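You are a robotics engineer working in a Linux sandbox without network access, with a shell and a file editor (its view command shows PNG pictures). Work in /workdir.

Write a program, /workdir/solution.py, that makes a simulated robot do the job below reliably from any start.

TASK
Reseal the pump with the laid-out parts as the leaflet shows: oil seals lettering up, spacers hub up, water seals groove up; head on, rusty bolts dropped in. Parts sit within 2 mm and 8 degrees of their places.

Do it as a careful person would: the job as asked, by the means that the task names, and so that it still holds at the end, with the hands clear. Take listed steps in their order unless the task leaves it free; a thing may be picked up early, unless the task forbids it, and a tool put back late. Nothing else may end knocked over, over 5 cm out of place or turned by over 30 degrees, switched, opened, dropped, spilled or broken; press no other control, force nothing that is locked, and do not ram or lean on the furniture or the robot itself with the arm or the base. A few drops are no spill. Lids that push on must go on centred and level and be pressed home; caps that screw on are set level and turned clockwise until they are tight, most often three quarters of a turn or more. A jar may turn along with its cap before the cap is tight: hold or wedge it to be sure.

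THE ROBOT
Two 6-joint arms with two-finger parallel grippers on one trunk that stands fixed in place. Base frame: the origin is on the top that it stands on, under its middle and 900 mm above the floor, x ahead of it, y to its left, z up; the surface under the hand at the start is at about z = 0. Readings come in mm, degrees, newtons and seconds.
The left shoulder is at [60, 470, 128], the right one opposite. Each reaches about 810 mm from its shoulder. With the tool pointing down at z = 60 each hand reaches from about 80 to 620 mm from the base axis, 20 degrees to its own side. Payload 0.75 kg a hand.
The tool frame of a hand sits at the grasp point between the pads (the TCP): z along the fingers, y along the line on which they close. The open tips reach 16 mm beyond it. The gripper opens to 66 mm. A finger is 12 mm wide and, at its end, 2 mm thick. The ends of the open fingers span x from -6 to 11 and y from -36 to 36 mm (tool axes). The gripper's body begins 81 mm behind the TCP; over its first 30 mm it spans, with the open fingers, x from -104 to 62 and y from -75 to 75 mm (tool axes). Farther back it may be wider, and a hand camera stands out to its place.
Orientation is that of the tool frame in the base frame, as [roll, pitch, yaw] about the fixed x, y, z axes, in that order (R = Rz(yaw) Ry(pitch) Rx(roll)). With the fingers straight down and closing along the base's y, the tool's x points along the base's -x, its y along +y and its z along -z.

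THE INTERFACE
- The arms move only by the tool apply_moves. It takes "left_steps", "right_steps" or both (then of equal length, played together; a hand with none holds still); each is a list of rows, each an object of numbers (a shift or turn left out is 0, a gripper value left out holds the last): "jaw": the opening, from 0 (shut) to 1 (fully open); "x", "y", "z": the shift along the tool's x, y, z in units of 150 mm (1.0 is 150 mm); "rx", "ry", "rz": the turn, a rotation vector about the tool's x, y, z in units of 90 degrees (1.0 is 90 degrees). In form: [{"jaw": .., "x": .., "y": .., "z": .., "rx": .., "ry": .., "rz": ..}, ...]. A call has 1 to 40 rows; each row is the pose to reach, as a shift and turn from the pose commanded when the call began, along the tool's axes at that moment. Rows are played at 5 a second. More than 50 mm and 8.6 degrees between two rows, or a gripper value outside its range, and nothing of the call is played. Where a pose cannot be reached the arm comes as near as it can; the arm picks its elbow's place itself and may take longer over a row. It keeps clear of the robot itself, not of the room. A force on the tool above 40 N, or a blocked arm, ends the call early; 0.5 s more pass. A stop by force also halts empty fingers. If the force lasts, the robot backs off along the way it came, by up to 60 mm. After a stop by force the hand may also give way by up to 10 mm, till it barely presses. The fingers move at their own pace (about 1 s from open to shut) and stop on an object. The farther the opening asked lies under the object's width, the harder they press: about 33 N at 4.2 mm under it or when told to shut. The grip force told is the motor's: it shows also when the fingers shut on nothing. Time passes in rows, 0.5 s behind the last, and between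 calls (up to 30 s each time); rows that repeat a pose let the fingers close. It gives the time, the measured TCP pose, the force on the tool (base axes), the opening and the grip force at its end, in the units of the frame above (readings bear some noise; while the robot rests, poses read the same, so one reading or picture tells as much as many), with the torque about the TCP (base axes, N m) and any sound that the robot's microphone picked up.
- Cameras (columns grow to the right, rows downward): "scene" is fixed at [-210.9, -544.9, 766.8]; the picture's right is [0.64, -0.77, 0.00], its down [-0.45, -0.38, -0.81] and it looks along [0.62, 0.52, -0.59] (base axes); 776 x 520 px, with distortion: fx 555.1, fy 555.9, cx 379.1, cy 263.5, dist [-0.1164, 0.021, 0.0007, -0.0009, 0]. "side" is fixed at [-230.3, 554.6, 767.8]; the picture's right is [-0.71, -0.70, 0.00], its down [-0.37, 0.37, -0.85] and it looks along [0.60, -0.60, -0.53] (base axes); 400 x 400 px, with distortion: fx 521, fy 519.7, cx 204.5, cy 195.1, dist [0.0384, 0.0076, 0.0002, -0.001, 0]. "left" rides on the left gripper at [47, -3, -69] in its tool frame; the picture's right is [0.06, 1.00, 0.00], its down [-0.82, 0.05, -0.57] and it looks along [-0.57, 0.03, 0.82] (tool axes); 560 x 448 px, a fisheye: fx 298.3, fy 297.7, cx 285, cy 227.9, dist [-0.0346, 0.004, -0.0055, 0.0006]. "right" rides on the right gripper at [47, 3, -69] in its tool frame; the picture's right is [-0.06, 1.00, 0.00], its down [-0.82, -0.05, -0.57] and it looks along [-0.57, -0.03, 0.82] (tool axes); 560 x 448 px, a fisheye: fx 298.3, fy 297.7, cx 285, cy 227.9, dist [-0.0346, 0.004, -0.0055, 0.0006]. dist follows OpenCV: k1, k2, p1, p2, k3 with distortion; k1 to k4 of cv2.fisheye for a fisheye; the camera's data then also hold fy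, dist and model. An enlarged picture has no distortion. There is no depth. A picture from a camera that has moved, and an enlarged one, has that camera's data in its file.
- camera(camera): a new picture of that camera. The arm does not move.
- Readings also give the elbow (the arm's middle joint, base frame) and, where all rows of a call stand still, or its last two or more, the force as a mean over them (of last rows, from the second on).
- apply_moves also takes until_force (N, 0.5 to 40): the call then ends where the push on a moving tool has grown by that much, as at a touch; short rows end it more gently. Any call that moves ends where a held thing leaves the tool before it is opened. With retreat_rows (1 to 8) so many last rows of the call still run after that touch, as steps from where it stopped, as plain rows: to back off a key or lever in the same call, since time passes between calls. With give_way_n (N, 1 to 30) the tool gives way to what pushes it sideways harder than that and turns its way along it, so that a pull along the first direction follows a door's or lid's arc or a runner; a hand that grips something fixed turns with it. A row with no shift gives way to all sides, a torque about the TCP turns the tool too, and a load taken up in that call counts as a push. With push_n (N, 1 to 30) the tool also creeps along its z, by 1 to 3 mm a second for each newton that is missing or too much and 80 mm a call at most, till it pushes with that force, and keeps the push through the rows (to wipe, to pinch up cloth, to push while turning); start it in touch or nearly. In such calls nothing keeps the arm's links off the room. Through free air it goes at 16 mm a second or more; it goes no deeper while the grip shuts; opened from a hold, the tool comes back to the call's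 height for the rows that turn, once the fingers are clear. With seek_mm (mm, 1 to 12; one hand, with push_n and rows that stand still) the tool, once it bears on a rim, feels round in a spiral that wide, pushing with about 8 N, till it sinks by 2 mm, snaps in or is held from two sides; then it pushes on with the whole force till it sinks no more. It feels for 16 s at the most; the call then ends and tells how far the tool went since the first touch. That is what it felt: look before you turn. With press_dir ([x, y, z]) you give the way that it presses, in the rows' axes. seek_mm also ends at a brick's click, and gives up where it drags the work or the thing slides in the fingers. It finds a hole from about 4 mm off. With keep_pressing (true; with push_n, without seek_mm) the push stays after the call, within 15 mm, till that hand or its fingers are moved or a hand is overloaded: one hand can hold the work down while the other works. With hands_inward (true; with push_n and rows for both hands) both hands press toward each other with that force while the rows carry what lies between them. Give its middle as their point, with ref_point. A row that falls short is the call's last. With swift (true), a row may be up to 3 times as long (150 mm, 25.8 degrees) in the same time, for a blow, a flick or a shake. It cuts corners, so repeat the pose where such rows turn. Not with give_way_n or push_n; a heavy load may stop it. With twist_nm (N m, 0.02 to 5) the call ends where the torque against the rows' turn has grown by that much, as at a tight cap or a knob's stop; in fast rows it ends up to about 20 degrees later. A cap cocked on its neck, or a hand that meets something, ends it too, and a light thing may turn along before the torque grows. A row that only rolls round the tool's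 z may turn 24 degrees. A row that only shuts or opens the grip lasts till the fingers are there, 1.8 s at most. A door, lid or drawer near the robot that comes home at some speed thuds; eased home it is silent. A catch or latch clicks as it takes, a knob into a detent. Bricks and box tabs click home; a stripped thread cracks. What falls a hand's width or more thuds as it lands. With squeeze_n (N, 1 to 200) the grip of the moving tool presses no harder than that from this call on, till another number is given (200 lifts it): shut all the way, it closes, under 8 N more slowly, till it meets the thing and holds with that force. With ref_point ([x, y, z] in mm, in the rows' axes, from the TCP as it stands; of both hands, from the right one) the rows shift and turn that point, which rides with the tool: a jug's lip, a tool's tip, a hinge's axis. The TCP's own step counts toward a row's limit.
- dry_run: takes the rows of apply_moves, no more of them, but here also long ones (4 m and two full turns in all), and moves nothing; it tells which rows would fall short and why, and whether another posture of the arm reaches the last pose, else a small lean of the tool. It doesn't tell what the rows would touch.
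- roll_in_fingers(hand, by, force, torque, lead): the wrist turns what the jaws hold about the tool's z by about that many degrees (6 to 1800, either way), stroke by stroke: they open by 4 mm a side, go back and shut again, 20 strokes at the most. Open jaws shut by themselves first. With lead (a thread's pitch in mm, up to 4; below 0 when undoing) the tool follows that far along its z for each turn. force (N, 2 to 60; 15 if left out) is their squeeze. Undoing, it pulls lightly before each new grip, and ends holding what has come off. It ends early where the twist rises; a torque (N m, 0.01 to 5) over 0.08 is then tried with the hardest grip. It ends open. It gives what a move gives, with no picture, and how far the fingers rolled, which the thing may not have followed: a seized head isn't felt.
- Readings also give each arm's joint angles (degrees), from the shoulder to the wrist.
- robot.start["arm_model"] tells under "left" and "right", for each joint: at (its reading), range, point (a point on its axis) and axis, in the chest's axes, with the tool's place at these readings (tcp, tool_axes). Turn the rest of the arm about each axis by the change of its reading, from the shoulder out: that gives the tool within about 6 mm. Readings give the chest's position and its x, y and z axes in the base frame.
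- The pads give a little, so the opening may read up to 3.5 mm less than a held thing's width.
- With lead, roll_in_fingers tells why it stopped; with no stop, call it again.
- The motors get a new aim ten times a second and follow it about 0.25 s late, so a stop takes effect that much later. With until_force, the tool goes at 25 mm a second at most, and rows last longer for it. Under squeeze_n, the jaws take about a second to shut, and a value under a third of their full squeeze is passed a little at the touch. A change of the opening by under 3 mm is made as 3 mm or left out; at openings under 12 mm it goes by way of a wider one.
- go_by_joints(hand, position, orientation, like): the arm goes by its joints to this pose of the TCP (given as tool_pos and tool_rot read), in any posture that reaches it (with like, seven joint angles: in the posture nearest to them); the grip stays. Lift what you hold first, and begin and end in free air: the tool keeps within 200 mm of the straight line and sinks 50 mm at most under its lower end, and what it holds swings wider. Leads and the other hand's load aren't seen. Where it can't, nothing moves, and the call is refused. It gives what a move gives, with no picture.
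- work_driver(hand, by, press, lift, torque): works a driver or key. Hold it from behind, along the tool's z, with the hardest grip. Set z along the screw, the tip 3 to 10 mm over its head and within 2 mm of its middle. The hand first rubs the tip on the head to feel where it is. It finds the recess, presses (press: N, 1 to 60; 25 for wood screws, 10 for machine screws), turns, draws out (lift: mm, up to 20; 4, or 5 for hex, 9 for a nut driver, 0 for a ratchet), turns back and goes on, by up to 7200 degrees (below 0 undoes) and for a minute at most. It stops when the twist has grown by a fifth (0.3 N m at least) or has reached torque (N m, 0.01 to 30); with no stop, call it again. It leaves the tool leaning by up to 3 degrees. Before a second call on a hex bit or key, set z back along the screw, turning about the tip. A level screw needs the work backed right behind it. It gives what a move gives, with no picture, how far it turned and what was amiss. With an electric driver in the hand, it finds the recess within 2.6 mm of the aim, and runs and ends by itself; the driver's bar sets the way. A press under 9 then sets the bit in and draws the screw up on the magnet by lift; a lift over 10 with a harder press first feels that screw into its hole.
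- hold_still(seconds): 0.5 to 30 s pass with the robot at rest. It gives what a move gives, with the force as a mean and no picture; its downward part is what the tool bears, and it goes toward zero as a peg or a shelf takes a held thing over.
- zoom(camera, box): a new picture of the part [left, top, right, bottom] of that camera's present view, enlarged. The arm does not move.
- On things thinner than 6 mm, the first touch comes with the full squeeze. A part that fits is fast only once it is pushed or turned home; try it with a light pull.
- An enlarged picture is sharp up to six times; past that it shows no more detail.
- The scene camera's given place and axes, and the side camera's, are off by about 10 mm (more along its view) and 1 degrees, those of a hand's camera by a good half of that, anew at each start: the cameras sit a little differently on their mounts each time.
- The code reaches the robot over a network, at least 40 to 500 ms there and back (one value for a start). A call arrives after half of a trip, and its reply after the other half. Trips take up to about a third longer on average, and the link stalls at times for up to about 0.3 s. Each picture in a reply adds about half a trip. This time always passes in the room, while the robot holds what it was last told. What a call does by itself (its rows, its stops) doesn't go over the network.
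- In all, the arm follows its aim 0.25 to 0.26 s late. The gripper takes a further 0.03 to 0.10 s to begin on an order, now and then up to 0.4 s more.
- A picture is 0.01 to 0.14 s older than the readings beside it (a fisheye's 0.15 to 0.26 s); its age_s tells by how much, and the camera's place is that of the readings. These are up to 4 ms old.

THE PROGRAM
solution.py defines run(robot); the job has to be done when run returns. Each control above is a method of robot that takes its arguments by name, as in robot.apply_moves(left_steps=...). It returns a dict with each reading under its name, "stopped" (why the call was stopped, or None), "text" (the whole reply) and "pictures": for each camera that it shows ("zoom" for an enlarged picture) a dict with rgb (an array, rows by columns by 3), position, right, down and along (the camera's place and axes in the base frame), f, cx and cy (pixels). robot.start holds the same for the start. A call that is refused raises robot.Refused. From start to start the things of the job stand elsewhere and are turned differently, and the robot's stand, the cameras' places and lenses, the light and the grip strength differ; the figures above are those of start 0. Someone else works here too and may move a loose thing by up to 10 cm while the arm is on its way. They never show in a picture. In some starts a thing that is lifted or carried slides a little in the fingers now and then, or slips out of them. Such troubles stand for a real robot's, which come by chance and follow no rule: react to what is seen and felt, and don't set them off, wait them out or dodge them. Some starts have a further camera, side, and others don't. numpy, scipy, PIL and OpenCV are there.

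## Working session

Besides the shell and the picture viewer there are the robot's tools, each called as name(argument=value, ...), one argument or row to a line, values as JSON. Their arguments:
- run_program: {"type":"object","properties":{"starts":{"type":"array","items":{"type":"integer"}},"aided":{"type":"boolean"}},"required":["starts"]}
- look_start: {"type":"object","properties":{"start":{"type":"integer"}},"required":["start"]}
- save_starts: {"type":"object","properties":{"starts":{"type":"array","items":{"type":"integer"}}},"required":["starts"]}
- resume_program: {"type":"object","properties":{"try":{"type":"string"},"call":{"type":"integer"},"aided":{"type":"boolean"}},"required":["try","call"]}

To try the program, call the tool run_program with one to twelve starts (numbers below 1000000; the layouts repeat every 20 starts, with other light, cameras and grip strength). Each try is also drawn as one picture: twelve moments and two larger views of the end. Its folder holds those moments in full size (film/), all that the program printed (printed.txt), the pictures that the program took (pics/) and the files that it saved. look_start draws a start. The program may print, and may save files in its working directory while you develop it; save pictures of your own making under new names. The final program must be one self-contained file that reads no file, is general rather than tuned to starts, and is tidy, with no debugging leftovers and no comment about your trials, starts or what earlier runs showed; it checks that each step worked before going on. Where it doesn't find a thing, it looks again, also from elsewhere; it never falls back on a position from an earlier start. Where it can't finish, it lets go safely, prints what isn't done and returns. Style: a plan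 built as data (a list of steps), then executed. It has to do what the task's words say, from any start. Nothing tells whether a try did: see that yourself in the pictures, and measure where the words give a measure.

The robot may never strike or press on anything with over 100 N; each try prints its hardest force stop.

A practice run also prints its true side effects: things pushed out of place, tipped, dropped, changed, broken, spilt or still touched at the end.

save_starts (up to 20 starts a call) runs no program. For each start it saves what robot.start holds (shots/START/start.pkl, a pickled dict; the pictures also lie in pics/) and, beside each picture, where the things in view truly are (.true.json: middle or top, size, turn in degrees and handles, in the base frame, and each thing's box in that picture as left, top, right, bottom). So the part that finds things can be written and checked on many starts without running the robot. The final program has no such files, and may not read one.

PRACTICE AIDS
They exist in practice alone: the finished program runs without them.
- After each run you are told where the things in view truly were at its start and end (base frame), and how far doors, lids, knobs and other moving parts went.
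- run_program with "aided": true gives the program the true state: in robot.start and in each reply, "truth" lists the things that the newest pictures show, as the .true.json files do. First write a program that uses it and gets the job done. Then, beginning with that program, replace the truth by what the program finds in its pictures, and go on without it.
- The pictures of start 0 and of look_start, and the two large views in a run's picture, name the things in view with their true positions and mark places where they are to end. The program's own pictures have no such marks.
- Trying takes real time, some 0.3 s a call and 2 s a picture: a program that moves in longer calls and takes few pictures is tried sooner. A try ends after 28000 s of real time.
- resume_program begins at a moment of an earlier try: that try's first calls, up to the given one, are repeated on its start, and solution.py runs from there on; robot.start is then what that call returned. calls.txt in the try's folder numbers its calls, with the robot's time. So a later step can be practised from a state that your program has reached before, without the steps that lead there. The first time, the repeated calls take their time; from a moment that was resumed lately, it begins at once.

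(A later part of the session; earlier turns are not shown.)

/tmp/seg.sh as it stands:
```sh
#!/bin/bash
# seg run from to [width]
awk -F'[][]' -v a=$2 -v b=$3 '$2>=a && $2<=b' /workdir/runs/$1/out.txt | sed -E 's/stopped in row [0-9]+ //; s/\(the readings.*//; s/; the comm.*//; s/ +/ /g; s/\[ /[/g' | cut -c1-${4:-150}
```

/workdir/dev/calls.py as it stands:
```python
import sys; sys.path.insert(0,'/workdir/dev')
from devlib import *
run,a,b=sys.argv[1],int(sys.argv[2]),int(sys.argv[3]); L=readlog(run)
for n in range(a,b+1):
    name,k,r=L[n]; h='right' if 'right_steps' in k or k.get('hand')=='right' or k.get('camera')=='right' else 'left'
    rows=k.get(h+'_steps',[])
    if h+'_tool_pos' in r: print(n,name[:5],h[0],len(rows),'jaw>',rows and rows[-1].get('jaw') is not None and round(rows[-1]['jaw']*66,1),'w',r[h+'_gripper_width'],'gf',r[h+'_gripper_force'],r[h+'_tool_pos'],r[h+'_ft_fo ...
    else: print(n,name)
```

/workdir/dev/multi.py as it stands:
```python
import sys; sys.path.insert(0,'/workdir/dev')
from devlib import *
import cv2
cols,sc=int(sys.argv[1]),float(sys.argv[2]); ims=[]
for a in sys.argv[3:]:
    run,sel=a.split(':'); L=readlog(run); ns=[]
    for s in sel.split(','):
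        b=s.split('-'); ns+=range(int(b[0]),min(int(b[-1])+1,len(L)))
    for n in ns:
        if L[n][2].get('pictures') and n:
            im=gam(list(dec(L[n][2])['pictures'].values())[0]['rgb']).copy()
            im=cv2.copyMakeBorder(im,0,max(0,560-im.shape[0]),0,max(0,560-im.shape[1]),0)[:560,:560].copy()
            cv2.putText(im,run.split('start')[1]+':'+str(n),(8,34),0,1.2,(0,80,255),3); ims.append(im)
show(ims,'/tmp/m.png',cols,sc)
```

```bash
cd /workdir; cat dev/src/h_handle.py dev/src/i_rings.py
```

```text
# ---------------------------------------------------------------- picking up and putting down

# A spacer is taken by its hub, the fingertips resting on its flange. A water seal is too soft for a
# squeeze: the fingers are set a little under its width.
Grip = namedtuple("Grip", "width opening level squeeze")
GRIPS = {"oil seal": Grip(20.0, 29, 0.2, 12), "spacer": Grip(18.5, 23, 2.9, 15),
         "water seal": Grip(21.0, 30, 0.2, None), "bolt": Grip(10.0, 19, 0.0, FULL_SQUEEZE)}
FITTING_LEANS = {"ring": range(-10, 6, 5), "bolt": [-35]}
CARRYING_LEANS = range(-45, 11, 5)
HELD, WELL_SEEN = 0.3, 0.5  # shares of a held part's outline


def grip_of(part):
    return GRIPS[shape_of(part.kind)]


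def grasp_pose(part, yaw, lean, roll=0.0):
    """The tool's pose for taking a part, with the lower corner of the fingertips at their level."""
    rot, sine = turn(roll * rot_z(yaw)[:, 0]) @ attitude(yaw, lean), math.sin(math.radians(lean))
    if part.kind == "bolt":
        return pose_at(part.pose.p + 0.1 * abs(roll) * UP, TIP + (-3 * sine, 0, -5.4 + 3.3 * abs(sine)), rot)
    shift = 4.8 * np.clip(-sine / 0.57, -1, 1)
    level = grip_of(part).level + (6 - abs(shift)) * abs(sine)
    axis = part.pose.rot[:, 2] if angle_between(part.pose.rot[:, 2], UP) > 7 else UP
    return pose_at(part.pose.p + level * axis, TIP + shift * EX, swing(UP, axis) @ rot)


def load_points(part):
    """The lowest points of a held part, in the tool's frame."""
    return part.hold(np.outer((0, -BOLT_LENGTH), UP) if part.kind == "bolt" else 13 * spokes(4))


def suits_fitting(part):
    """Whether a part points the right way in the fingers."""
    x, y, z = -part.hold.rot[:, 2]
    if part.kind == "bolt":
        return x < 0 and 0.4 < z < 0.85 and abs(y) < 0.25
    return abs(x) < 0.3 and abs(y) < 0.1


class Handler(Workcell):
    """Takes rings and bolts from the bench and moves them on it."""

    def best_grasp(self, part, arms, leans):
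        """Cost, arm, yaw, lean and roll of the best way to take a part; None if there is none."""
        clearance = Clearance(self.bench, grip_of(part).width + 9, part)
        yaws, rolls = range(-180, 180, 10), [0]
        if part.kind == "bolt":
            yaws = [heading(-part.pose.rot[:, 2])]
            if leans is CARRYING_LEANS:
                yaws, rolls, leans = yaws + [yaws[0] + 180], range(-18, 19, 6), range(-45, 31, 5)
        options = []
        for arm, yaw, lean, roll in product(arms, yaws, leans, rolls):
            pose = grasp_pose(part, yaw, lean, roll)
            cost = arm.strain(arm.joints(pose)) + 0.12 * abs(lean) + 0.7 * abs(roll)
            options.append((cost, pose, arm, yaw, lean, roll))
        best = cheapest(options, lambda option: clearance.cost(option[1]))
        return best and (best[0],) + best[2:]

    def relocate(self, part, picture):
        """Find a part on the bench anew in a close picture."""
        shape = shape_of(part.kind)
        fit = see_bolt(picture, part.pose, 7) if shape == "bolt" else see_ring(picture, shape, part.pose, 7)
        note("relocate", part.kind, fit.pose.p, fit.pose.p - part.pose.p, angle_between(fit.pose.rot[:, 2], UP), fit.share)
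        if fit.share < 0.45:
            raise Lost("the %s is not where it lay" % part.kind)
        part.pose = fit.pose

    def hover(self, part, arm, *angles):
        """Look at a part from just behind the pose in which it is taken."""
        goal = grasp_pose(part, *angles)
        back = goal.rot @ unit(arm.mount.p - TIP)
        self.go(arm, goal.shifted(min(22 / back[2], 36) * back), grip_of(part).width + 16)
        self.relocate(part, arm.zoom(part.middle, 30 if part.kind == "bolt" else 22))

    def pick(self, part, arm, yaw, lean, roll):
        """Take a part from the bench; gives how well it is seen in the fingers."""
        if part.kind == "bolt":
            yaw += wrap(2 * (heading(part.pose.rot[:, 2]) - yaw)) / 2
        goal = grasp_pose(part, yaw, lean, roll)
        arm.follow([(arm.above(goal, 11), 12, True)], grip_of(part).opening)
        arm.align(TIP, goal(TIP), 0.8)
        arm.lower(TIP, goal(TIP)[2] - 0.8 * (part.kind == "bolt"), urges=1)
        note("down", arm.true_pose()(TIP) - goal(TIP), arm.hand, yaw, lean, roll)
        if part.kind == "bolt":  # the fingertips on the bench tell its depth in the picture
            sight, higher = arm.true_pose()(arm.mount.p) - part.pose.p, arm.true_pose()(TIP)[2] - goal(TIP)[2]
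            part.pose = part.pose.shifted(sight / sight[2] * np.clip(0.8 * higher - 0.2, -1, 2.5))
        return self.take(part, arm)

    def close_on(self, part, arm):
        width, opening, _, squeeze = grip_of(part)
        if squeeze:
            return arm.grip(0, squeeze)
        for under in (1.3, 1.8, 2.4):
            arm.grip(width - under)
            if arm.jaw < width - 0.5:
                return
            arm.grip(opening)

    def take(self, part, arm):
        """Close the fingers on a part that is between them and lift it; gives how surely it is held.

        The opening tells that a bolt is held by its head; a ring is looked at.
        """
        self.close_on(part, arm)
        taken_at = arm.true_pose()
        part.hold = taken_at.inv() @ part.pose
        part.hold.p[1] = TIP[1]
        part.first_hold = part.hold
        arm.move(taken_at.shifted(5 * UP), taken_at.shifted(20 * UP), pace=5)
        share = float(self.is_gripped(part, arm))
        if share and part.kind != "bolt":
            share = self.measure_hold(part, arm, arm.zoom(arm.true_pose()(load_points(part)), 9))
        if share < HELD:
            note("not held", part.kind, arm.jaw)
            if arm.jaw > 0.5:
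                arm.move(taken_at.shifted(4 * UP), pace=5)
            self.release(part, arm)
        return share

    def is_gripped(self, part, arm):
        return arm.jaw > 0.72 * grip_of(part).width

    def check_held(self, part, arm):
        if not self.is_gripped(part, arm):
            part.hold = None
            raise Lost("the %s has slipped out of the fingers" % part.kind)

    def measure_hold(self, part, arm, picture, plunger=None):
        """Measure how a part sits in the fingers; gives how well it is seen."""
        shape = shape_of(part.kind)
        fit = see_held_bolt(picture, part.hold) if shape == "bolt" else see_held_ring(picture, shape, part.hold, plunger)
        hold, share = picture.tool.inv() @ fit.pose, fit.share * self.is_gripped(part, arm)
        note("hold", part.kind, hold.p, hold.p - part.hold.p, angle_between(hold.rot[:, 2], part.hold.rot[:, 2]), fit.share, "jaw", arm.jaw)
        if share >= HELD:
            part.hold = hold
        return share

    def release(self, part, arm, rise=20.0):
        arm.grip(max(arm.jaw, grip_of(part).width) + 7)
        part.hold = None
        arm.rise(rise, 6)

    def free_spot(self, part, arm):
        """The pose on the bench to which an arm can bring the part it holds and where the left hand takes it well."""
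        room, clearance = self.bench.room(), Clearance(self.bench, grip_of(part).width + 9)
        bolt, here, unhold = part.kind == "bolt", arm.true_pose().p, part.hold.inv()

        def ease(option):
            laid = option[1]
            way = heading(-laid.pose.rot[:, 2]) if bolt else heading(laid.pose.p - self.left.kin.shoulder)
            pose, again = laid.pose @ unhold, grasp_pose(laid, way, -35 * bolt)
            cost = 0.5 * (arm.strain(arm.joints(pose)) + self.left.strain(self.left.joints(again)))
            return cost if cost == math.inf else cost + clearance.cost(pose) + clearance.cost(again)

        options = []
        for x, y in product(range(130, 500, 12), range(-60, 440, 12)):
            spot = vec(x, y, self.level)
            for way in range(0, 360, 30) if self.bench.under(room, spot) > 20 else ():
                laid = Part(part.kind, resting(part.kind, spot, way))
                gap = self.bench.under(room, laid.pose(np.outer((0, -17, -34) if bolt else (0,), UP))).min()
                if gap > 20:
                    options.append((max(0, 38 - gap) + 0.03 * radial(spot - here), laid))
        best = cheapest(options, ease)
        return (best[1] if best else part).pose

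    def put_down(self, part, arm):
        if part.kind == "bolt":  # if it has swivelled, the bench turns it back
            part.hold = part.first_hold
        laid = self.free_spot(part, arm)
        goal = laid @ part.hold.inv()
        self.go(arm, goal.shifted(12 * UP), load=load_points(part))
        arm.lower(TIP, goal(TIP)[2] - 1.5)
        part.pose = Pose(np.r_[arm.true_pose()(part.hold.p)[:2], laid.p[2]], laid.rot)
        note("put down", part.pose.p, (goal(TIP) - arm.true_pose()(TIP)))
        self.release(part, arm)

    def choose_grasp(self, part, moves):
        """The arm and its angles for fitting a part, or else for moving it to a better spot."""
        direct = self.best_grasp(part, [self.left], FITTING_LEANS["bolt" if part.kind == "bolt" else "ring"])
        if direct and direct[0] < 15 + 4 * (part.kind == "bolt") + 10 * moves:
            return direct[1:]
        carry = self.best_grasp(part, self.arms, CARRYING_LEANS)
        if carry is None:
            raise Failed("no hand can take the %s" % part.kind)
        return (direct if direct and direct[0] < carry[0] + 15 else carry)[1:]

    def fetch(self, part):
        """Get a part into the left hand, held as it has to be for fitting."""
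        for moves in range(6):
            grasp, axis = self.choose_grasp(part, moves), part.pose.rot[:, 2]
            self.hover(part, *grasp)
            if axis @ part.pose.rot[:, 2] < 0:  # a bolt lies the other way round
                grasp = self.choose_grasp(part, moves)
                self.hover(part, *grasp)
            arm, share = grasp[0], self.pick(part, *grasp)
            if share > WELL_SEEN and arm is self.left and suits_fitting(part):
                return
            if share >= HELD:
                self.put_down(part, arm)
        raise Lost("the %s could not be gripped well" % part.kind)
# ---------------------------------------------------------------- fitting the rings

SEATS = {"oil seal": 0.0, "spacer": 4.6}  # above the pump's top
SPACER_HEIGHT = 8.1
# The way of a ring onto a plunger's top: mm toward its low side, mm up, degrees of tilt.
HOOK = [(2.2, 3.5, 30), (2.2, -1.2, 30), (-1.8, -1.2, 30), (-1.8, -2, 15), (-1.3, -2.8, 0)]


class RingFitter(Handler):
    """Puts rings on the plungers."""

    def seat(self, part, index):
        z = self.spacer_tops[index] if part.kind == "water seal" else self.pump.p[2] + SEATS[shape_of(part.kind)]
        return np.r_[self.plungers[index, :2], z]

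    def along_pump(self, lean=0.0):
        """The attitude in which the fingers close across the row of plungers."""
        return attitude(heading(-self.pump.rot[:, 1]), lean)

    def ring_over(self, part, index, beyond, up, tilt):
        """The tool's pose that holds a ring beyond and above a plunger's top, its far side tilted down."""
        ahead = -self.pump.rot[:, 1]
        rot = self.along_pump(math.degrees(math.asin(part.hold.rot[0, 2])))
        rot = turn(np.cross(UP, ahead) * tilt) @ swing(rot @ part.hold.rot[:, 2], UP) @ rot
        return pose_at(self.plungers[index] + beyond * ahead + up * UP, part.hold.p, rot)

    def take_aim(self, part, index, tilt, heights):
        """Measure the held ring and its plunger, whose top is at one of these heights, in one picture."""
        arm = self.left
        for _ in range(3):
            if part.hold is None:
                self.fetch(part)
            self.go(arm, self.ring_over(part, index, 16, 16, tilt), load=load_points(part))
            self.check_held(part, arm)
            picture = arm.zoom([self.plungers[index], arm.true_pose()(part.hold.p)], 15)
            share = self.measure_hold(part, arm, picture)
            if share > WELL_SEEN and suits_fitting(part):
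                top = np.r_[self.plungers[index, :2], self.pump.p[2]]
                fit = see_plunger(picture, top, self.seat(part, index)[2], heights)
                note("plunger", index, self.pump.inv()(fit.pose.p), fit.share)
                if fit.share > 0.3:
                    self.plungers[index] = fit.pose.p
                return
            self.put_down(part, arm)
        raise Lost("the %s does not stay in the fingers" % part.kind)

    def hook_on(self, part, index):
        """Hook the bore of a tilted ring over its plunger and level it; gives whether it then slides down."""
        arm, top, at = self.left, self.plungers[index], partial(self.ring_over, part, index)
        beyond, _, tilt = HOOK[0]
        arm.move(at(beyond, 13, tilt), at(beyond, 9, tilt), pace=6)
        arm.align(part.hold.p, at(*HOOK[1])(part.hold.p), 0.8, 4)
        stop = self.pump.p[2] + PLUNGER_STOP - top[2]
        arm.move(*[at(*step) for step in HOOK], at(0, stop - 8, 0), pace=1.5, rest=2)
        felt = arm.true_pose()(part.hold.p) - top
        share = self.measure_hold(part, arm, arm.zoom(top, 19), top)
        ring = arm.true_pose() @ part.hold
        note("hooked", felt, ring.p - top, angle_between(ring.rot[:, 2], UP), arm.reading["left_ft_force"])
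        return (share >= HELD and max(felt[2], ring.p[2] - top[2]) < stop - 4.2 and radial(ring.p - top) < 3
                and angle_between(ring.rot[:, 2], UP) < 15)

    def look_at_seat(self, part, index):
        """Find a ring on its plunger; gives its offset from its seat and its tilt."""
        arm, top, seat = self.left, self.plungers[index], self.seat(part, index)
        middle = (seat + top) / 2
        for yaw in (0, 40, -30):
            arm.move(pose_at(middle, TIP + 38 * unit(TIP - arm.mount.p), rot_z(yaw) @ self.along_pump(-5)), jaw=40, pace=12)
            fit = see_threaded_ring(arm.zoom(middle, 22), shape_of(part.kind), top, seat[2])
            offset, tilt = fit.pose.p - seat, angle_between(fit.pose.rot[:, 2], UP)
            note("RESULT", part.kind, index, offset, "tilt", tilt, int(heading(fit.pose.rot[:, 2])), fit.share)
            if fit.share > 0.45:
                part.pose = fit.pose
                return offset, tilt
        raise Lost("the %s is not on its plunger" % part.kind)

    def take_off(self, part):
        """Take a ring that sits askew, the fingers closing along the line about which it is tilted."""
        arm, axis, yaw = self.left, part.pose.rot[:, 2], heading(-self.pump.rot[:, 1])
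        width, opening, level, _ = grip_of(part)
        if angle_between(axis, UP) > 8:
            yaw = min(heading(axis), heading(-axis), key=lambda way: abs(wrap(way - yaw - 40)))
        rot = swing(UP, unit(axis + UP) if angle_between(axis, UP) > 15 else axis) @ attitude(yaw)
        goal = pose_at(part.pose.p + level * axis, TIP, rot)
        arm.move(goal.shifted(28 * UP), goal.shifted(10 * UP), jaw=min(opening, width + 7), pace=10)
        arm.align(TIP, goal(TIP), 0.6)
        arm.lower(TIP, goal(TIP)[2], urges=1)
        return self.take(part, arm) >= HELD

    def thread_ring(self, part, index):
        """Bring an oil seal or a spacer down its plunger; the fingers open only at the seat."""
        arm, on_plunger = self.left, False
        if part.kind == "oil seal":
            self.push_in_plunger(index, self.pump.p[2] + PLUNGER_STOP)
        for attempt in range(8):
            if not on_plunger:
                self.take_aim(part, index, 11, np.arange(13.5, 22.6 if attempt else 15.1, 0.75))
                if self.hook_on(part, index):
                    arm.rise(self.seat(part, index)[2] - 2 - arm.true_pose()(part.hold.p)[2], 3, rest=2)
                    note("seat", arm.true_pose()(part.hold.p) - self.seat(part, index), arm.reading["left_ft_force"])
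                elif self.is_gripped(part, arm):
                    arm.rise(22)
                    if self.is_gripped(part, arm):
                        continue
                self.release(part, arm, max(self.plungers[index, 2] + 6 - arm.true_pose()(TIP)[2], 5))
            offset, tilt = self.look_at_seat(part, index)
            if offset[2] < 3 and radial(offset) < 2 and tilt < 8:
                self.spacer_tops[index] = part.pose.p[2] + SPACER_HEIGHT
                return
            on_plunger = not self.take_off(part)
        raise Failed("the %s does not go onto its plunger" % part.kind)

    def push_in_plunger(self, index, stop):
        """A plunger that stands far out gives way under a hard ring and wedges a soft one."""
        arm, top = self.left, self.plungers[index]
        self.go(arm, pose_at(np.r_[top[:2], self.pump.p[2] + 28], TIP, self.along_pump()), 0)
        for push in (7, 10, 14):
            arm.lower(TIP, stop - push, 2, rest=3)
            note("pushed in", index, arm.true_pose()(TIP) - np.r_[top[:2], stop], arm.reading["left_ft_force"])
            if arm.true_pose()(TIP)[2] < stop + 1.2:
                break
        top[2] = stop
        arm.rise(14)

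    def lay_on(self, part, index):
        """Set a level ring down on its seat; the hand gives way outward as it bears down."""
        arm, seat = self.left, self.seat(part, index)
        goal = self.ring_over(part, index, 0, seat[2] - self.plungers[index, 2], 0)
        arm.follow([(arm.above(goal, 16), 6, True), (arm.above(goal, 7), 3, False)])
        drift = 0.5 * unit((seat - arm.kin.shoulder) * [1, 1, 0])
        for landing in range(4):
            if landing:
                arm.lower(part.hold.p, seat[2] + 6)
            arm.align(part.hold.p, seat - drift, 0.45, 8)
            arm.lower(part.hold.p, seat[2] - 1.2, 1.5, rest=2)
            miss = (arm.true_pose()(part.hold.p) - seat) * [1, 1, 0]
            note("laid", arm.true_pose()(part.hold.p) - seat, arm.jaw)
            if norm(miss) < 0.85:
                break
            drift += 0.4 * miss
        self.release(part, arm, 12)

    def rub_in(self, part, index):
        """Press lightly on a ring that rests on its plunger's edge, and draw it about till it sinks."""
        arm, seat = self.left, self.seat(part, index)
        offset = (part.pose.p - seat) * [1, 1, 0]

        def tips_at(shift, z):
            return pose_at(seat + shift + z * UP, TIP, self.along_pump())

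        arm.move(tips_at(offset, 20), tips_at(offset, 12), jaw=15, pace=8)
        arm.align(TIP, seat + offset + 6 * UP, 0.6, 4)
        arm.lower(TIP, seat[2] + 3.2, 1.5)
        note("rub", arm.true_pose()(TIP) - seat, arm.jaw)
        ways = np.r_[[-unit(offset)], spokes(8) @ rot_z(heading(-offset)).T, [0 * UP]]
        arm.move(*[tips_at(2.3 * way, 3.2) for way in ways], pace=1.2)
        note("rubbed", arm.true_pose()(TIP) - seat)
        arm.rise(12)

    def lay_ring(self, part, index):
        """Put a water seal on its spacer, round the end of the plunger."""
        self.push_in_plunger(index, self.spacer_tops[index] + PLUNGER_STOP - SEATS["spacer"] - SPACER_HEIGHT)
        on_plunger = False
        for attempt in range(6):
            if not on_plunger:
                self.take_aim(part, index, 0, [self.plungers[index, 2] - self.pump.p[2]])
                self.lay_on(part, index)
            for rubs in range(3):
                offset, tilt = self.look_at_seat(part, index)
                slack = 1 + 0.15 * attempt
                if offset[2] < slack and radial(offset) < slack and tilt < 3 * slack:
                    return
                if rubs == 2 or radial(offset) > 1.2:
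                    break
                self.rub_in(part, index)
            on_plunger = not self.take_off(part)
        raise Failed("the %s does not go onto its plunger" % part.kind)
```

```bash
cd /workdir; /tmp/seg.sh 030_start40 153 340 170; echo; /tmp/seg.sh 030_start46 196 502 170
```

```text
[153] RESULT oil seal 2 [0.15 0.05 -1.79] tilt 2.61 -77 0.94
[153] === STEP scuffed spacer on plunger 1 t 348 real 688 cpu 26
[156] relocate scuffed spacer [372.76 -261.75 -0.84] [0.76 -0.75 0.26] 0.64 0.83
[158] down [1.23 0.29 0.6 ] right -50 0 0
[161] hold scuffed spacer [3.2 0.53 19.17] [-0.13 0.03 -0.23] 0.56 0.76 jaw 17.80
[163] put down [163.44 -50.4 -1.1 ] [2.54 2.34 -0.45]
[168] relocate scuffed spacer [159.38 -60.17 -1.15] [-4.05 -9.77 -0.05] 0.00 0.01
[168] LOST the scuffed spacer is not where it lay
[210] spacers [[0.33 [158. 13. -1.1]]]
[210] stock [[oil seal [390.09 237.73 81.77]] [oil seal [390.46 178.36 82.74]] [oil seal [389.91 208.67 82.42]] [head [548.5 -29.5 22.9]] [water seal [491.48 49.52 0.32]]
[212] relocate scuffed spacer [157.54 12.05 0.3 ] [-0.46 -0.95 1.4 ] 0.45 0.87
[216] down [-0.25 -0.99 0.88] left -150 0 0
[219] hold scuffed spacer [3.17 0.46 19.28] [-0.25 -0.04 -0.61] 0.15 0.77 jaw 17.60
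[221] hold scuffed spacer [3.31 0.41 18.93] [0.14 -0.05 -0.36] 0.72 0.75 jaw 17.60
[221] plunger 0 [0.22 -30.36 14.23] 0.99
[227] hold scuffed spacer [3.19 0.37 19.39] [-0.12 -0.04 0.46] 0.36 0.78 jaw 17.60
[227] hooked [-0.68 -0.22 -8.26] [-0.5 -0.36 -8.67] 0.60 [2.50 -1.60 4.20]
[228] seat [-0.1 -0.45 -0.45] [1.90 -0.50 8.20]
[232] RESULT scuffed spacer 0 [-0.36 2.07 4.51] tilt 29.07 86 0.46
[242] STOPPED (left hand): the held thing left the tool
[243] not held scuffed spacer 0.00
[247] RESULT scuffed spacer 0 [0.61 0.27 -0.99] tilt 0.61 33 0.29
[249] RESULT scuffed spacer 0 [-1.58 -1.48 4.81] tilt 34.77 65 0.30
[251] RESULT scuffed spacer 0 [0.6 1.88 5.69] tilt 27.96 72 0.40
[251] LOST the scuffed spacer is not on its plunger
[293] spacers []
[293] stock [[oil seal [390.09 237.73 81.77]] [oil seal [390.46 178.36 82.74]] [oil seal [389.91 208.67 82.42]] [head [548.5 -29.5 22.9]] [water seal [266.08 -182.01 1.95
[293] LOST no scuffed spacer was found
[335] spacers []
[335] stock [[oil seal [390.09 237.73 81.77]] [oil seal [390.46 178.36 82.74]] [oil seal [389.91 208.67 82.42]] [head [548.5 -29.5 22.9]] [water seal [491.48 49.52 0.32]]
[335] LOST no scuffed spacer was found
[335] FAILED Lost('no scuffed spacer was found')
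[337] === STEP clean spacer on plunger 2 t 774 real 1426 cpu 55
[339] relocate clean spacer [289.22 23.97 -0.57] [0.22 -1.03 0.54] 0.30 0.83

[196] RESULT clean spacer 1 [0.08 -0.43 -0.39] tilt 0.18 -95 0.90
[196] === STEP clean spacer on plunger 3 t 383 real 873 cpu 34
[199] relocate clean spacer [220.77 -144.74 0.16] [-0.23 1.26 -0.05] 0.15 0.87
[202] down [2.15 2.46 5.62] right -20 0 0
[204] STOPPED (right hand): the held thing left the tool
[205] not held clean spacer 0.00
[209] relocate clean spacer [222.05 -141.86 0.38] [1.29 2.88 0.22] 0.05 0.85
[216] down [1.96 2.4 5.55] right -20 0 0
[218] not held clean spacer 0.00
[222] relocate clean spacer [225.44 -134.57 0.89] [3.38 7.29 0.51] 10.38 0.39
[222] LOST the clean spacer is not where it lay
[263] spacers [[0.52 [226. -134. 0.21]]]
[263] stock [[oil seal [392.15 202.62 85.36]] [oil seal [392.19 232.34 85.75]] [oil seal [391.89 173.73 85.8 ]] [clean spacer [392.1 202.73 90.68]] [scuffed spacer [392.0
[266] relocate clean spacer [226.22 -133.73 0.22] [0.22 0.27 0.01] 0.15 0.85
[272] down [1.55 2.53 5.74] right -20 0 0
[274] not held clean spacer 0.00
[278] relocate clean spacer [229.8 -126.32 0.02] [3.58 7.4 -0.19] 10.30 0.39
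[278] LOST the clean spacer is not where it lay
[319] spacers [[0.51 [230. -126. 0.21]]]
[319] stock [[oil seal [392.15 202.62 85.36]] [oil seal [392.19 232.34 85.75]] [oil seal [391.89 173.73 85.8 ]] [clean spacer [392.1 202.73 90.68]] [scuffed spacer [392.0
[322] relocate clean spacer [230.05 -124.87 0.33] [0.05 1.13 0.12] 0.12 0.90
[331] down [2.78 3.36 5.95] right -20 0 0
[333] not held clean spacer 0.00
[337] relocate clean spacer [232.67 -118.71 0.35] [2.62 6.16 0.02] 0.04 0.87
[342] down [2.17 2.73 5.72] right -20 0 0
[343] STOPPED (right hand): the force on the tool passed its limit at 40 N 
[345] not held clean spacer 1.90
[350] relocate clean spacer [234.91 -111.78 3.68] [2.24 6.93 3.34] 17.49 0.30
[350] LOST the clean spacer is not where it lay
[391] spacers [[0.52 [237. -110. 0.21]]]
[391] stock [[oil seal [392.15 202.62 85.36]] [oil seal [392.19 232.34 85.75]] [oil seal [391.89 173.73 85.8 ]] [clean spacer [392.1 202.73 90.68]] [scuffed spacer [392.0
[394] relocate clean spacer [237.1 -108.9 0.01] [0.1 1.1 -0.2] 0.14 0.88
[400] down [1.94 3.24 6.47] right -20 0 0
[401] STOPPED (right hand): the force on the tool passed its limit at 40 N 
[403] not held clean spacer 9.60
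[409] relocate clean spacer [238.21 -106.89 0.81] [1.11 2.01 0.8 ] 0.09 0.88
[413] down [0.32 -0.83 0.74] left -70 -10 0
[416] hold clean spacer [5.59 0.48 20.03] [-0.48 -0.02 -0.22] 0.25 0.79 jaw 17.80
[418] hold clean spacer [5.65 0.46 20.04] [0.06 -0.02 0.01] 0.12 0.79 jaw 17.80
[418] plunger 2 [-0.04 29.48 14.24] 1.00
[423] hold clean spacer [5.88 0.32 19.83] [0.23 -0.13 -0.21] 3.08 0.84 jaw 17.80
[423] hooked [5.71 -6.37 -0.08] [5.66 -6.16 0.07] 1.74 [0.30 0.30 23.70]
[426] hold clean spacer [5.86 0.34 19.9 ] [-0.02 0.02 0.07] 1.51 0.83 jaw 17.80
[426] plunger 2 [-0.44 29.64 14.55] 1.00
[431] hold clean spacer [6.02 0.28 19.94] [0.16 -0.06 0.04] 2.25 0.82 jaw 17.80
[431] hooked [7. -6.35 0.05] [6.96 -6.07 0.07] 1.07 [1.40 -0.30 24.00]
[434] hold clean spacer [6.07 0.32 19.87] [0.06 0.05 -0.07] 0.93 0.82 jaw 17.80
[434] plunger 2 [0.07 29.77 14.08] 1.00
[439] hold clean spacer [6.23 0.26 19.96] [0.15 -0.06 0.09] 2.00 0.81 jaw 17.80
[439] hooked [5.4 -6.49 0.71] [5.81 -6.3 0.35] 0.71 [-2.20 1.20 23.20]
[442] hold clean spacer [6.28 0.31 19.83] [0.05 0.05 -0.13] 0.89 0.81 jaw 17.80
[442] plunger 2 [-0.31 29.31 14.18] 1.00
[447] hold clean spacer [6.44 0.27 19.89] [0.16 -0.05 0.06] 2.04 0.80 jaw 17.80
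[447] hooked [5.34 -5.98 0.6 ] [5.34 -5.89 0.38] 0.97 [0.60 -0.20 23.80]
[450] hold clean spacer [6.49 0.32 19.9 ] [0.05 0.05 0.01] 0.98 0.82 jaw 17.80
[450] plunger 2 [-0.22 29.73 15.06] 0.98
[455] hold clean spacer [6.61 0.26 19.93] [0.12 -0.05 0.03] 1.98 0.82 jaw 17.80
[455] hooked [6.57 -6.29 -0.34] [6.62 -5.96 -0.54] 1.05 [1.00 0.10 23.70]
[458] hold clean spacer [6.67 0.32 19.98] [0.07 0.05 0.05] 0.92 0.80 jaw 17.80
[458] plunger 2 [-0.18 29.46 13.98] 0.94
[465] hold clean spacer [6.85 0.28 19.97] [0.18 -0.04 -0.02] 2.34 0.83 jaw 17.80
[465] hooked [5.36 -7.26 0.72] [5.56 -6.73 0.49] 1.25 [-1.70 1.40 21.60]
[468] hold clean spacer [6.91 0.31 20.02] [0.06 0.03 0.05] 0.89 0.80 jaw 17.80
[470] put down [289.86 143.8 0.21] [-3.85 0.28 -0.84]
[474] relocate clean spacer [288.87 143.64 1.13] [-0.99 -0.16 0.92] 0.46 0.88
[481] down [0.92 -0.09 0.41] left -90 0 0
[484] hold clean spacer [1.38 0.53 19.58] [-2.29 0.03 0.17] 1.12 0.79 jaw 17.80
[486] hold clean spacer [1.37 0.46 19.56] [-0.01 -0.06 -0.02] 0.87 0.78 jaw 17.40
[486] plunger 2 [-0.15 29.53 14.65] 0.98
[491] hold clean spacer [1.53 0.37 19.42] [0.16 -0.1 -0.14] 1.76 0.81 jaw 17.80
[491] hooked [4.28 -5.31 -0.53] [4.39 -5.16 -0.21] 1.22 [-7.30 2.70 23.40]
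[494] hold clean spacer [1.61 0.33 19.07] [0.08 -0.04 -0.35] 0.40 0.73 jaw 17.80
[494] plunger 2 [-0.44 29.62 14.16] 1.00
[499] hold clean spacer [1.62 0.36 19.54] [0.02 0.03 0.47] 1.19 0.79 jaw 17.80
[499] hooked [4.79 -5.95 0.83] [5.01 -5.93 0.27] 1.03 [-0.80 0.50 27.90]
[500] FAILED Failed('the clean spacer does not go onto its plunger')
[502] === STEP water seal on plunger 1 t 947 real 1946 cpu 67
```

```bash
cd /workdir; python dev/multi.py 4 0.8 030_start40:227,232,247,249 030_start46:199,418,423,426,431,486,491,499; python dev/calls.py 030_start40 226 233; python dev/calls.py 030_start46 198 206
```

```text
226 apply l 23 jaw> False w 17.6 gf 14.4 [392.9, 174.2, 108.8] [2.5, -1.6, 4.2]  []
227 zoom
228 apply l 3 jaw> False w 17.6 gf 14.3 [393.5, 174.1, 107.4] [1.9, -0.5, 8.2]  []
229 apply l 2 jaw> 25.5 w 25.7 gf 0.5 [393.4, 173.9, 105.5] [-0.2, 0.0, 3.3]  []
230 apply l 4 jaw> False w 25.7 gf 0.4 [394.1, 174.5, 117.6] [0.7, -1.5, -6.1]  []
231 apply l 4 jaw> 40.0 w 39.7 gf 0.1 [391.4, 196.0, 140.6] [11.5, -10.3, 1.1]  []
232 zoom
233 apply l 6 jaw> 23.0 w 22.4 gf 0.0 [393.0, 184.0, 120.7] [1.3, -1.2, 8.0]  []
198 apply r 15 jaw> 34.5 w 34.4 gf 0.0 [210.2, -130.7, 42.9] [0.7, 1.8, 4.8]  []
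199 zoom
200 apply r 3 jaw> 23.0 w 23.3 gf 0.0 [223.5, -130.7, 31.0] [1.5, 2.5, 3.8]  []
201 apply r 5 jaw> False w 23.7 gf 0.5 [223.5, -132.0, 25.2] [-2.4, -4.4, 14.3]  []
202 apply r 2 jaw> False w 23.7 gf 1.2 [223.4, -131.9, 24.9] [-6.0, -11.2, 22.5]  []
203 apply r 2 jaw> 0.0 w 16.6 gf 15.1 [223.4, -133.1, 24.7] [-5.3, -10.3, 26.7]  []
204 apply r 7 jaw> False w 0.0 gf 25.5 [224.1, -132.3, 31.4] [0.7, 1.6, -1.4] stopped in row 3 (right hand): the held thing left the tool; []
205 go_by r 0 jaw> [] w 0.0 gf 25.0 [224.3, -132.1, 31.5] [1.6, 2.6, -0.5]  []
206 apply r 2 jaw> 25.5 w 25.2 gf 0.1 [224.1, -132.4, 31.7] [-0.5, -0.5, -1.5]  []
```

View /tmp/m.png

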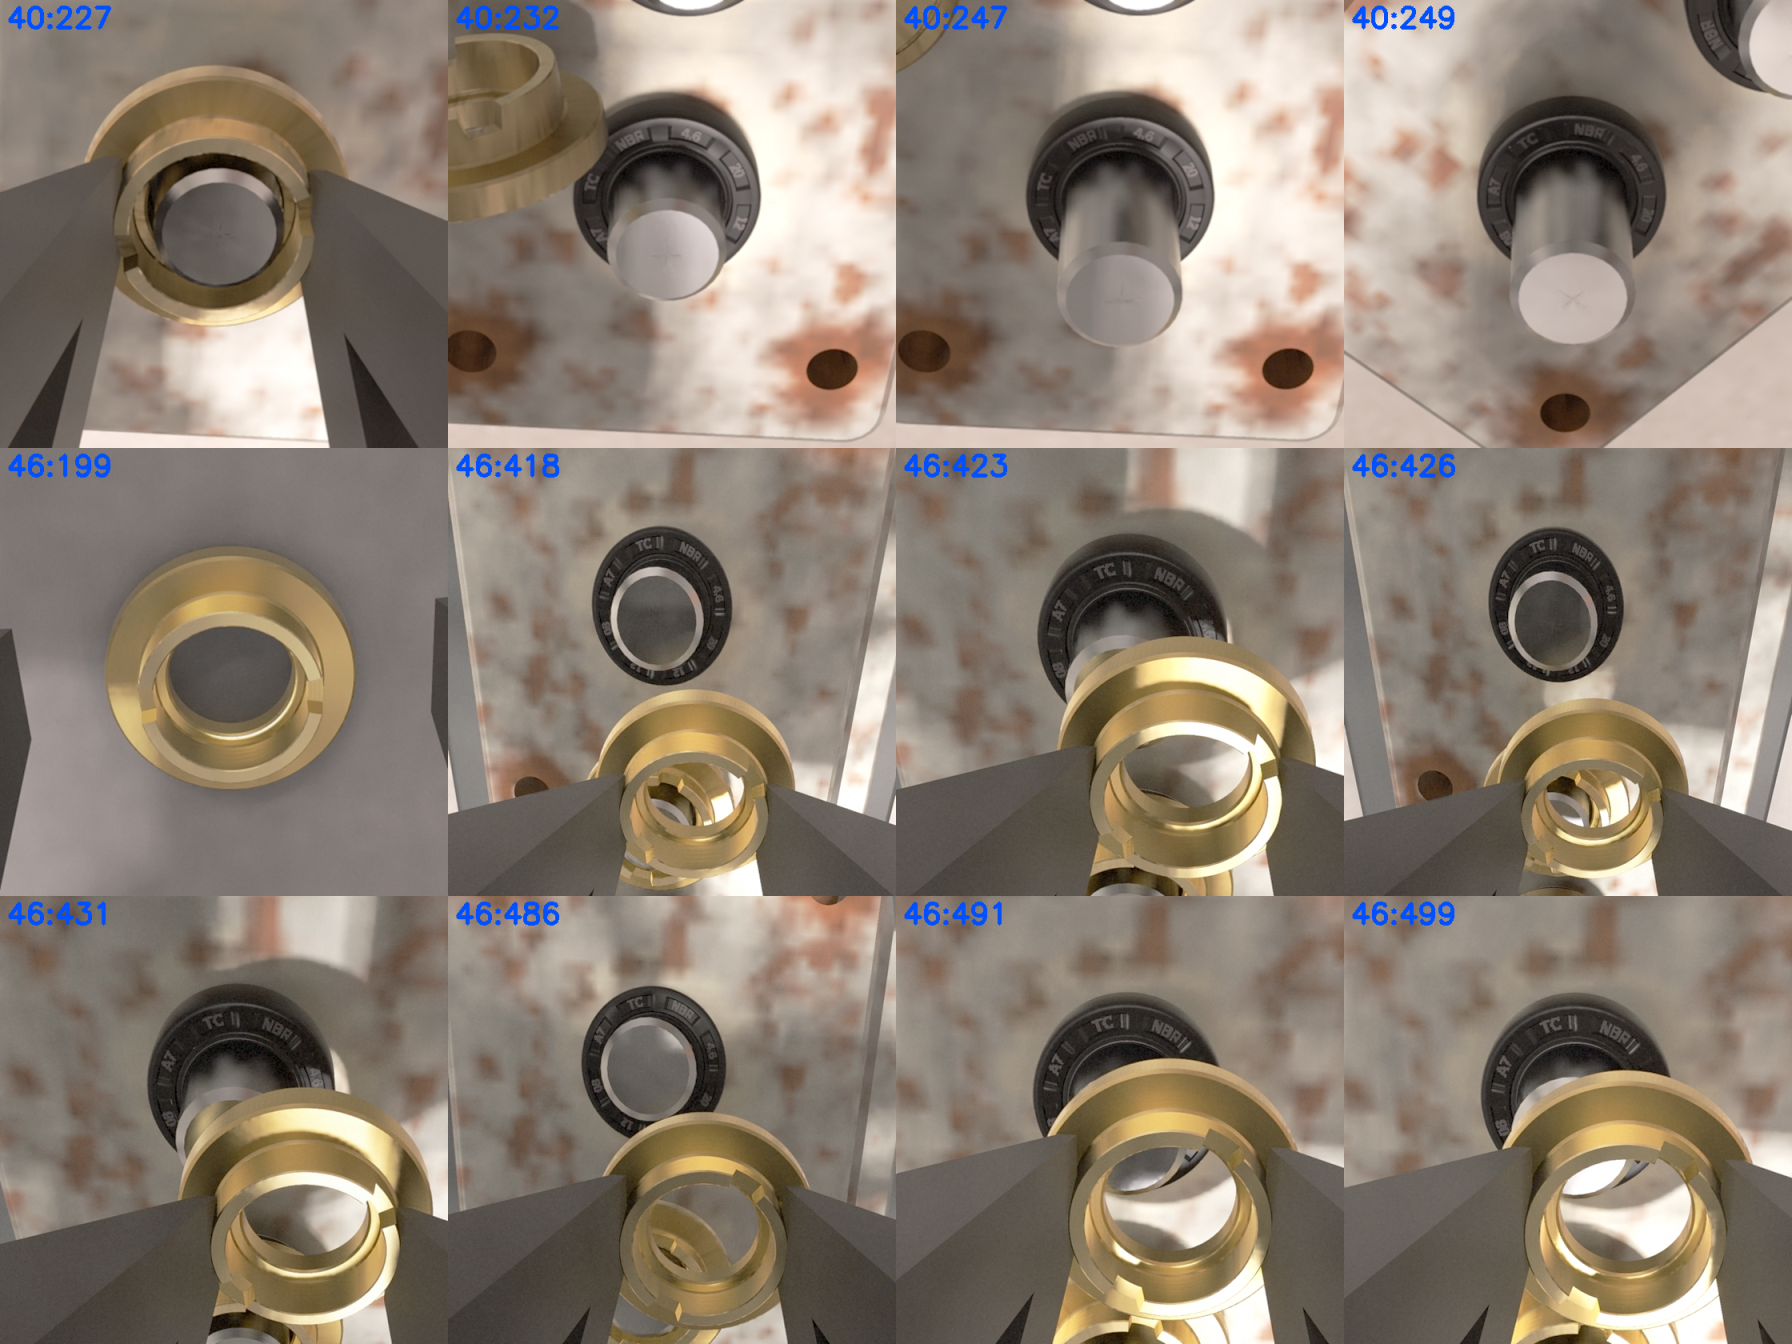

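```bash
cd /workdir; python dev/calls.py 030_start46 416 432; /tmp/seg.sh 030_start46 0 196 200 | grep -v relocate | grep -E "plunger|hooked|pushed|STEP|RESULT|seat"; sed -n 1,60p dev/src/c_parts.py
```

```text
416 zoom
417 apply l 16 jaw> False w 17.8 gf 15.5 [398.6, 218.9, 126.1] [4.9, -4.2, 3.5]  []
418 zoom
419 apply l 6 jaw> False w 17.8 gf 15.7 [397.0, 226.9, 120.0] [-2.3, 1.6, 1.6]  []
420 apply l 4 jaw> False w 17.8 gf 15.5 [395.6, 227.8, 119.3] [-4.5, 4.4, 2.4]  []
421 apply l 5 jaw> False w 17.8 gf 15.7 [394.6, 227.9, 118.6] [-7.7, 7.2, -0.7]  []
422 apply l 22 jaw> False w 17.8 gf 15.5 [396.7, 234.2, 116.1] [0.3, 0.3, 23.7]  []
423 zoom
424 apply l 4 jaw> False w 17.8 gf 15.5 [401.0, 234.0, 133.1] [-0.9, -0.5, -7.8]  []
425 apply l 5 jaw> False w 17.8 gf 15.3 [397.8, 219.2, 127.9] [0.4, 0.0, 4.1]  []
426 zoom
427 apply l 7 jaw> False w 17.8 gf 15.4 [398.6, 226.5, 120.6] [-1.3, 0.7, 3.1]  []
428 apply l 4 jaw> False w 17.8 gf 15.5 [394.6, 227.3, 120.9] [-7.4, 6.8, -1.9]  []
429 apply l 4 jaw> False w 17.8 gf 15.6 [393.7, 228.0, 121.4] [-9.4, 8.1, -1.7]  []
430 apply l 23 jaw> False w 17.8 gf 15.1 [397.2, 234.5, 116.3] [1.4, -0.3, 24.0]  []
431 zoom
432 apply l 4 jaw> False w 17.8 gf 15.6 [401.2, 232.0, 132.7] [1.0, -0.4, -7.6]  []
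[0] === STEP oil seal on plunger 1 t 0 real 0 cpu 0
[64] pushed in 0 [1.01 -1.9 0.4 ] [-5.30 5.00 12.70]
[88] plunger 0 [-0.31 -30.51 13.75] 0.96
[92] hooked [-0.12 -0.18 -6.67] [-0.07 0.08 -7.38] 3.70 [2.40 -1.40 5.70]
[93] seat [-0.04 -0.3 0.47] [2.10 -2.30 6.60]
[97] RESULT oil seal 0 [0.17 0.43 -0.67] tilt 3.13 79 0.66
[97] === STEP oil seal on plunger 2 t 208 real 487 cpu 27
[99] pushed in 1 [-0.18 1.14 0.43] [-10.00 8.30 6.60]
[110] plunger 1 [-0.05 -0.45 13.61] 0.85
[113] hooked [-0.36 -0.62 -7.93] [-0.3 -0.4 -7.54] 1.79 [0.90 -1.30 4.90]
[114] seat [-0.3 -0.46 -0.42] [4.20 -3.40 10.00]
[118] RESULT oil seal 1 [-0.22 -0.47 -1.11] tilt 1.93 -108 0.92
[118] === STEP oil seal on plunger 3 t 247 real 569 cpu 28
[120] pushed in 2 [-0.09 1.71 0.51] [-6.30 5.50 11.20]
[146] plunger 2 [-0.25 29.26 14.82] 0.87
[150] hooked [-0.06 -0.33 -8.36] [-0.06 0.13 -8.17] 1.73 [1.90 -1.30 6.20]
[151] seat [0.18 -0.24 -0.96] [1.30 -0.80 5.40]
[155] RESULT oil seal 2 [-0.41 -0.48 -0.72] tilt 1.65 -120 0.91
[155] === STEP scuffed spacer on plunger 1 t 322 real 719 cpu 30
[166] plunger 0 [-0.29 -30.41 14.29] 0.84
[170] hooked [0.21 -0.37 -9.15] [0.05 -0.16 -9.18] 0.54 [1.90 -1.90 5.60]
[171] seat [0.25 -0.81 -0.18] [1.90 -0.30 9.90]
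[175] RESULT scuffed spacer 0 [0.31 -0.4 -0.21] tilt 0.18 -168 0.83
[175] === STEP clean spacer on plunger 2 t 352 real 795 cpu 32
[187] plunger 1 [-0.44 -0.47 13.54] 0.86
[191] hooked [0.04 -0.09 -8.34] [0.05 -0.04 -8.58] 0.35 [2.00 -1.00 4.60]
[192] seat [0.43 -0.73 -0.43] [1.40 -0.70 10.80]
[196] RESULT clean spacer 1 [0.08 -0.43 -0.39] tilt 0.18 -95 0.90
[196] === STEP clean spacer on plunger 3 t 383 real 873 cpu 34
# ---------------------------------------------------------------- the parts' shapes

PLUNGER_RADIUS = 5.95
PLUNGER_STOP = 14.0  # how far a plunger that is pushed in stands out of the pump
PLUNGERS = vec((0, -30, 14.5), (0, 0, 21.5), (0, 30, 18))
HOLES = vec((22, -54, 0), (22, 54, 0), (-22, -54, 0), (-22, 54, 0), (-22, 0, 0))
HOLE_RADIUS = 3.0
BOSS_HEIGHT, BOSS_RADIUS, BOSS_BORE = 24.0, 6.1, 3.4
PLATE_HEIGHT = 5.0
HEAD_HEIGHT = 58.0
BOLT_LENGTH = 37.0  # from the middle of its head
STANDING_HEIGHT = 10.0  # of a bolt's head above its boss when its tip is on the pump's top

# Rings as stacked tubes: the outer wall and the bore, each from (radius, z) up to (radius, z).
TUBES = {
    "oil seal": vec([[(10.0, 0.1), (10.0, 4.55)], [(6.0, 0.0), (5.92, 4.35)]]),
    "water seal": vec([[(9.8, 0.0), (10.5, 5.3)], [(6.3, 0.0), (5.96, 4.8)]]),
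    "spacer": vec([[(12.9, 0.1), (12.95, 2.9)], [(6.5, 0.0), (6.65, 2.7)]],
                  [[(9.25, 2.95), (9.2, 8.1)], [(7.85, 2.95), (7.92, 8.1)]]),
}
GROOVE = vec((9.58, 5.3), (7.42, 5.2))


def radial(points):
    return np.hypot(points[..., 0], points[..., 1])


def hidden_by(tubes, points, eye):
    """Which points are hidden from an eye above by upright tubes round the origin."""
    hidden = np.zeros(len(points), bool)
    for foot, top in tubes.transpose(0, 2, 1, 3):
        for (outer, z), (inner, _) in np.linspace(foot, top, 9):
            r = radial(at_level(points, eye, z))
            hidden |= (z > points[:, 2] + 0.6) & (r < outer - 0.05) & (r > inner + 0.05)
    return hidden


def ring_outline(shape, pose, picture, feet=True, plunger=None, count=48):
    """A ring's rims; group 0 is its contour, 1 its bore's contour, 2 the creases, 3 the groove.

    A dark ring's foot is lost in its own shadow where it lies on something. A plunger, given by its
    top, hides what lies behind it.
    """
    eye, tubes = pose.inv()(picture.camera.p), TUBES[shape]
    dark = 0 if shape == "spacer" else 1
    facing = spokes(count) @ eye
    parts = []
    for level, tube in enumerate(tubes):
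        for hole, wall in enumerate(tube):
            flare = (wall[1, 0] - wall[0, 0]) / (wall[1, 1] - wall[0, 1])
            wall_seen = (facing > wall[0, 0] + flare * eye[2]) != hole
            for top, (radius, z) in enumerate(wall):
                rim = circle(z * UP, radius, count, hole)
                contour = (wall_seen != top) & (level == 0)
                rim.visible = (wall_seen | (top == 1)) & ~hidden_by(tubes, rim.points, eye)
                if dark:
                    rim.visible &= contour & (feet or top == 1)
                rim.contrast, rim.group = contour * dark, np.where(contour, hole, 2)
                parts.append(rim)
    if shape == "water seal":
```

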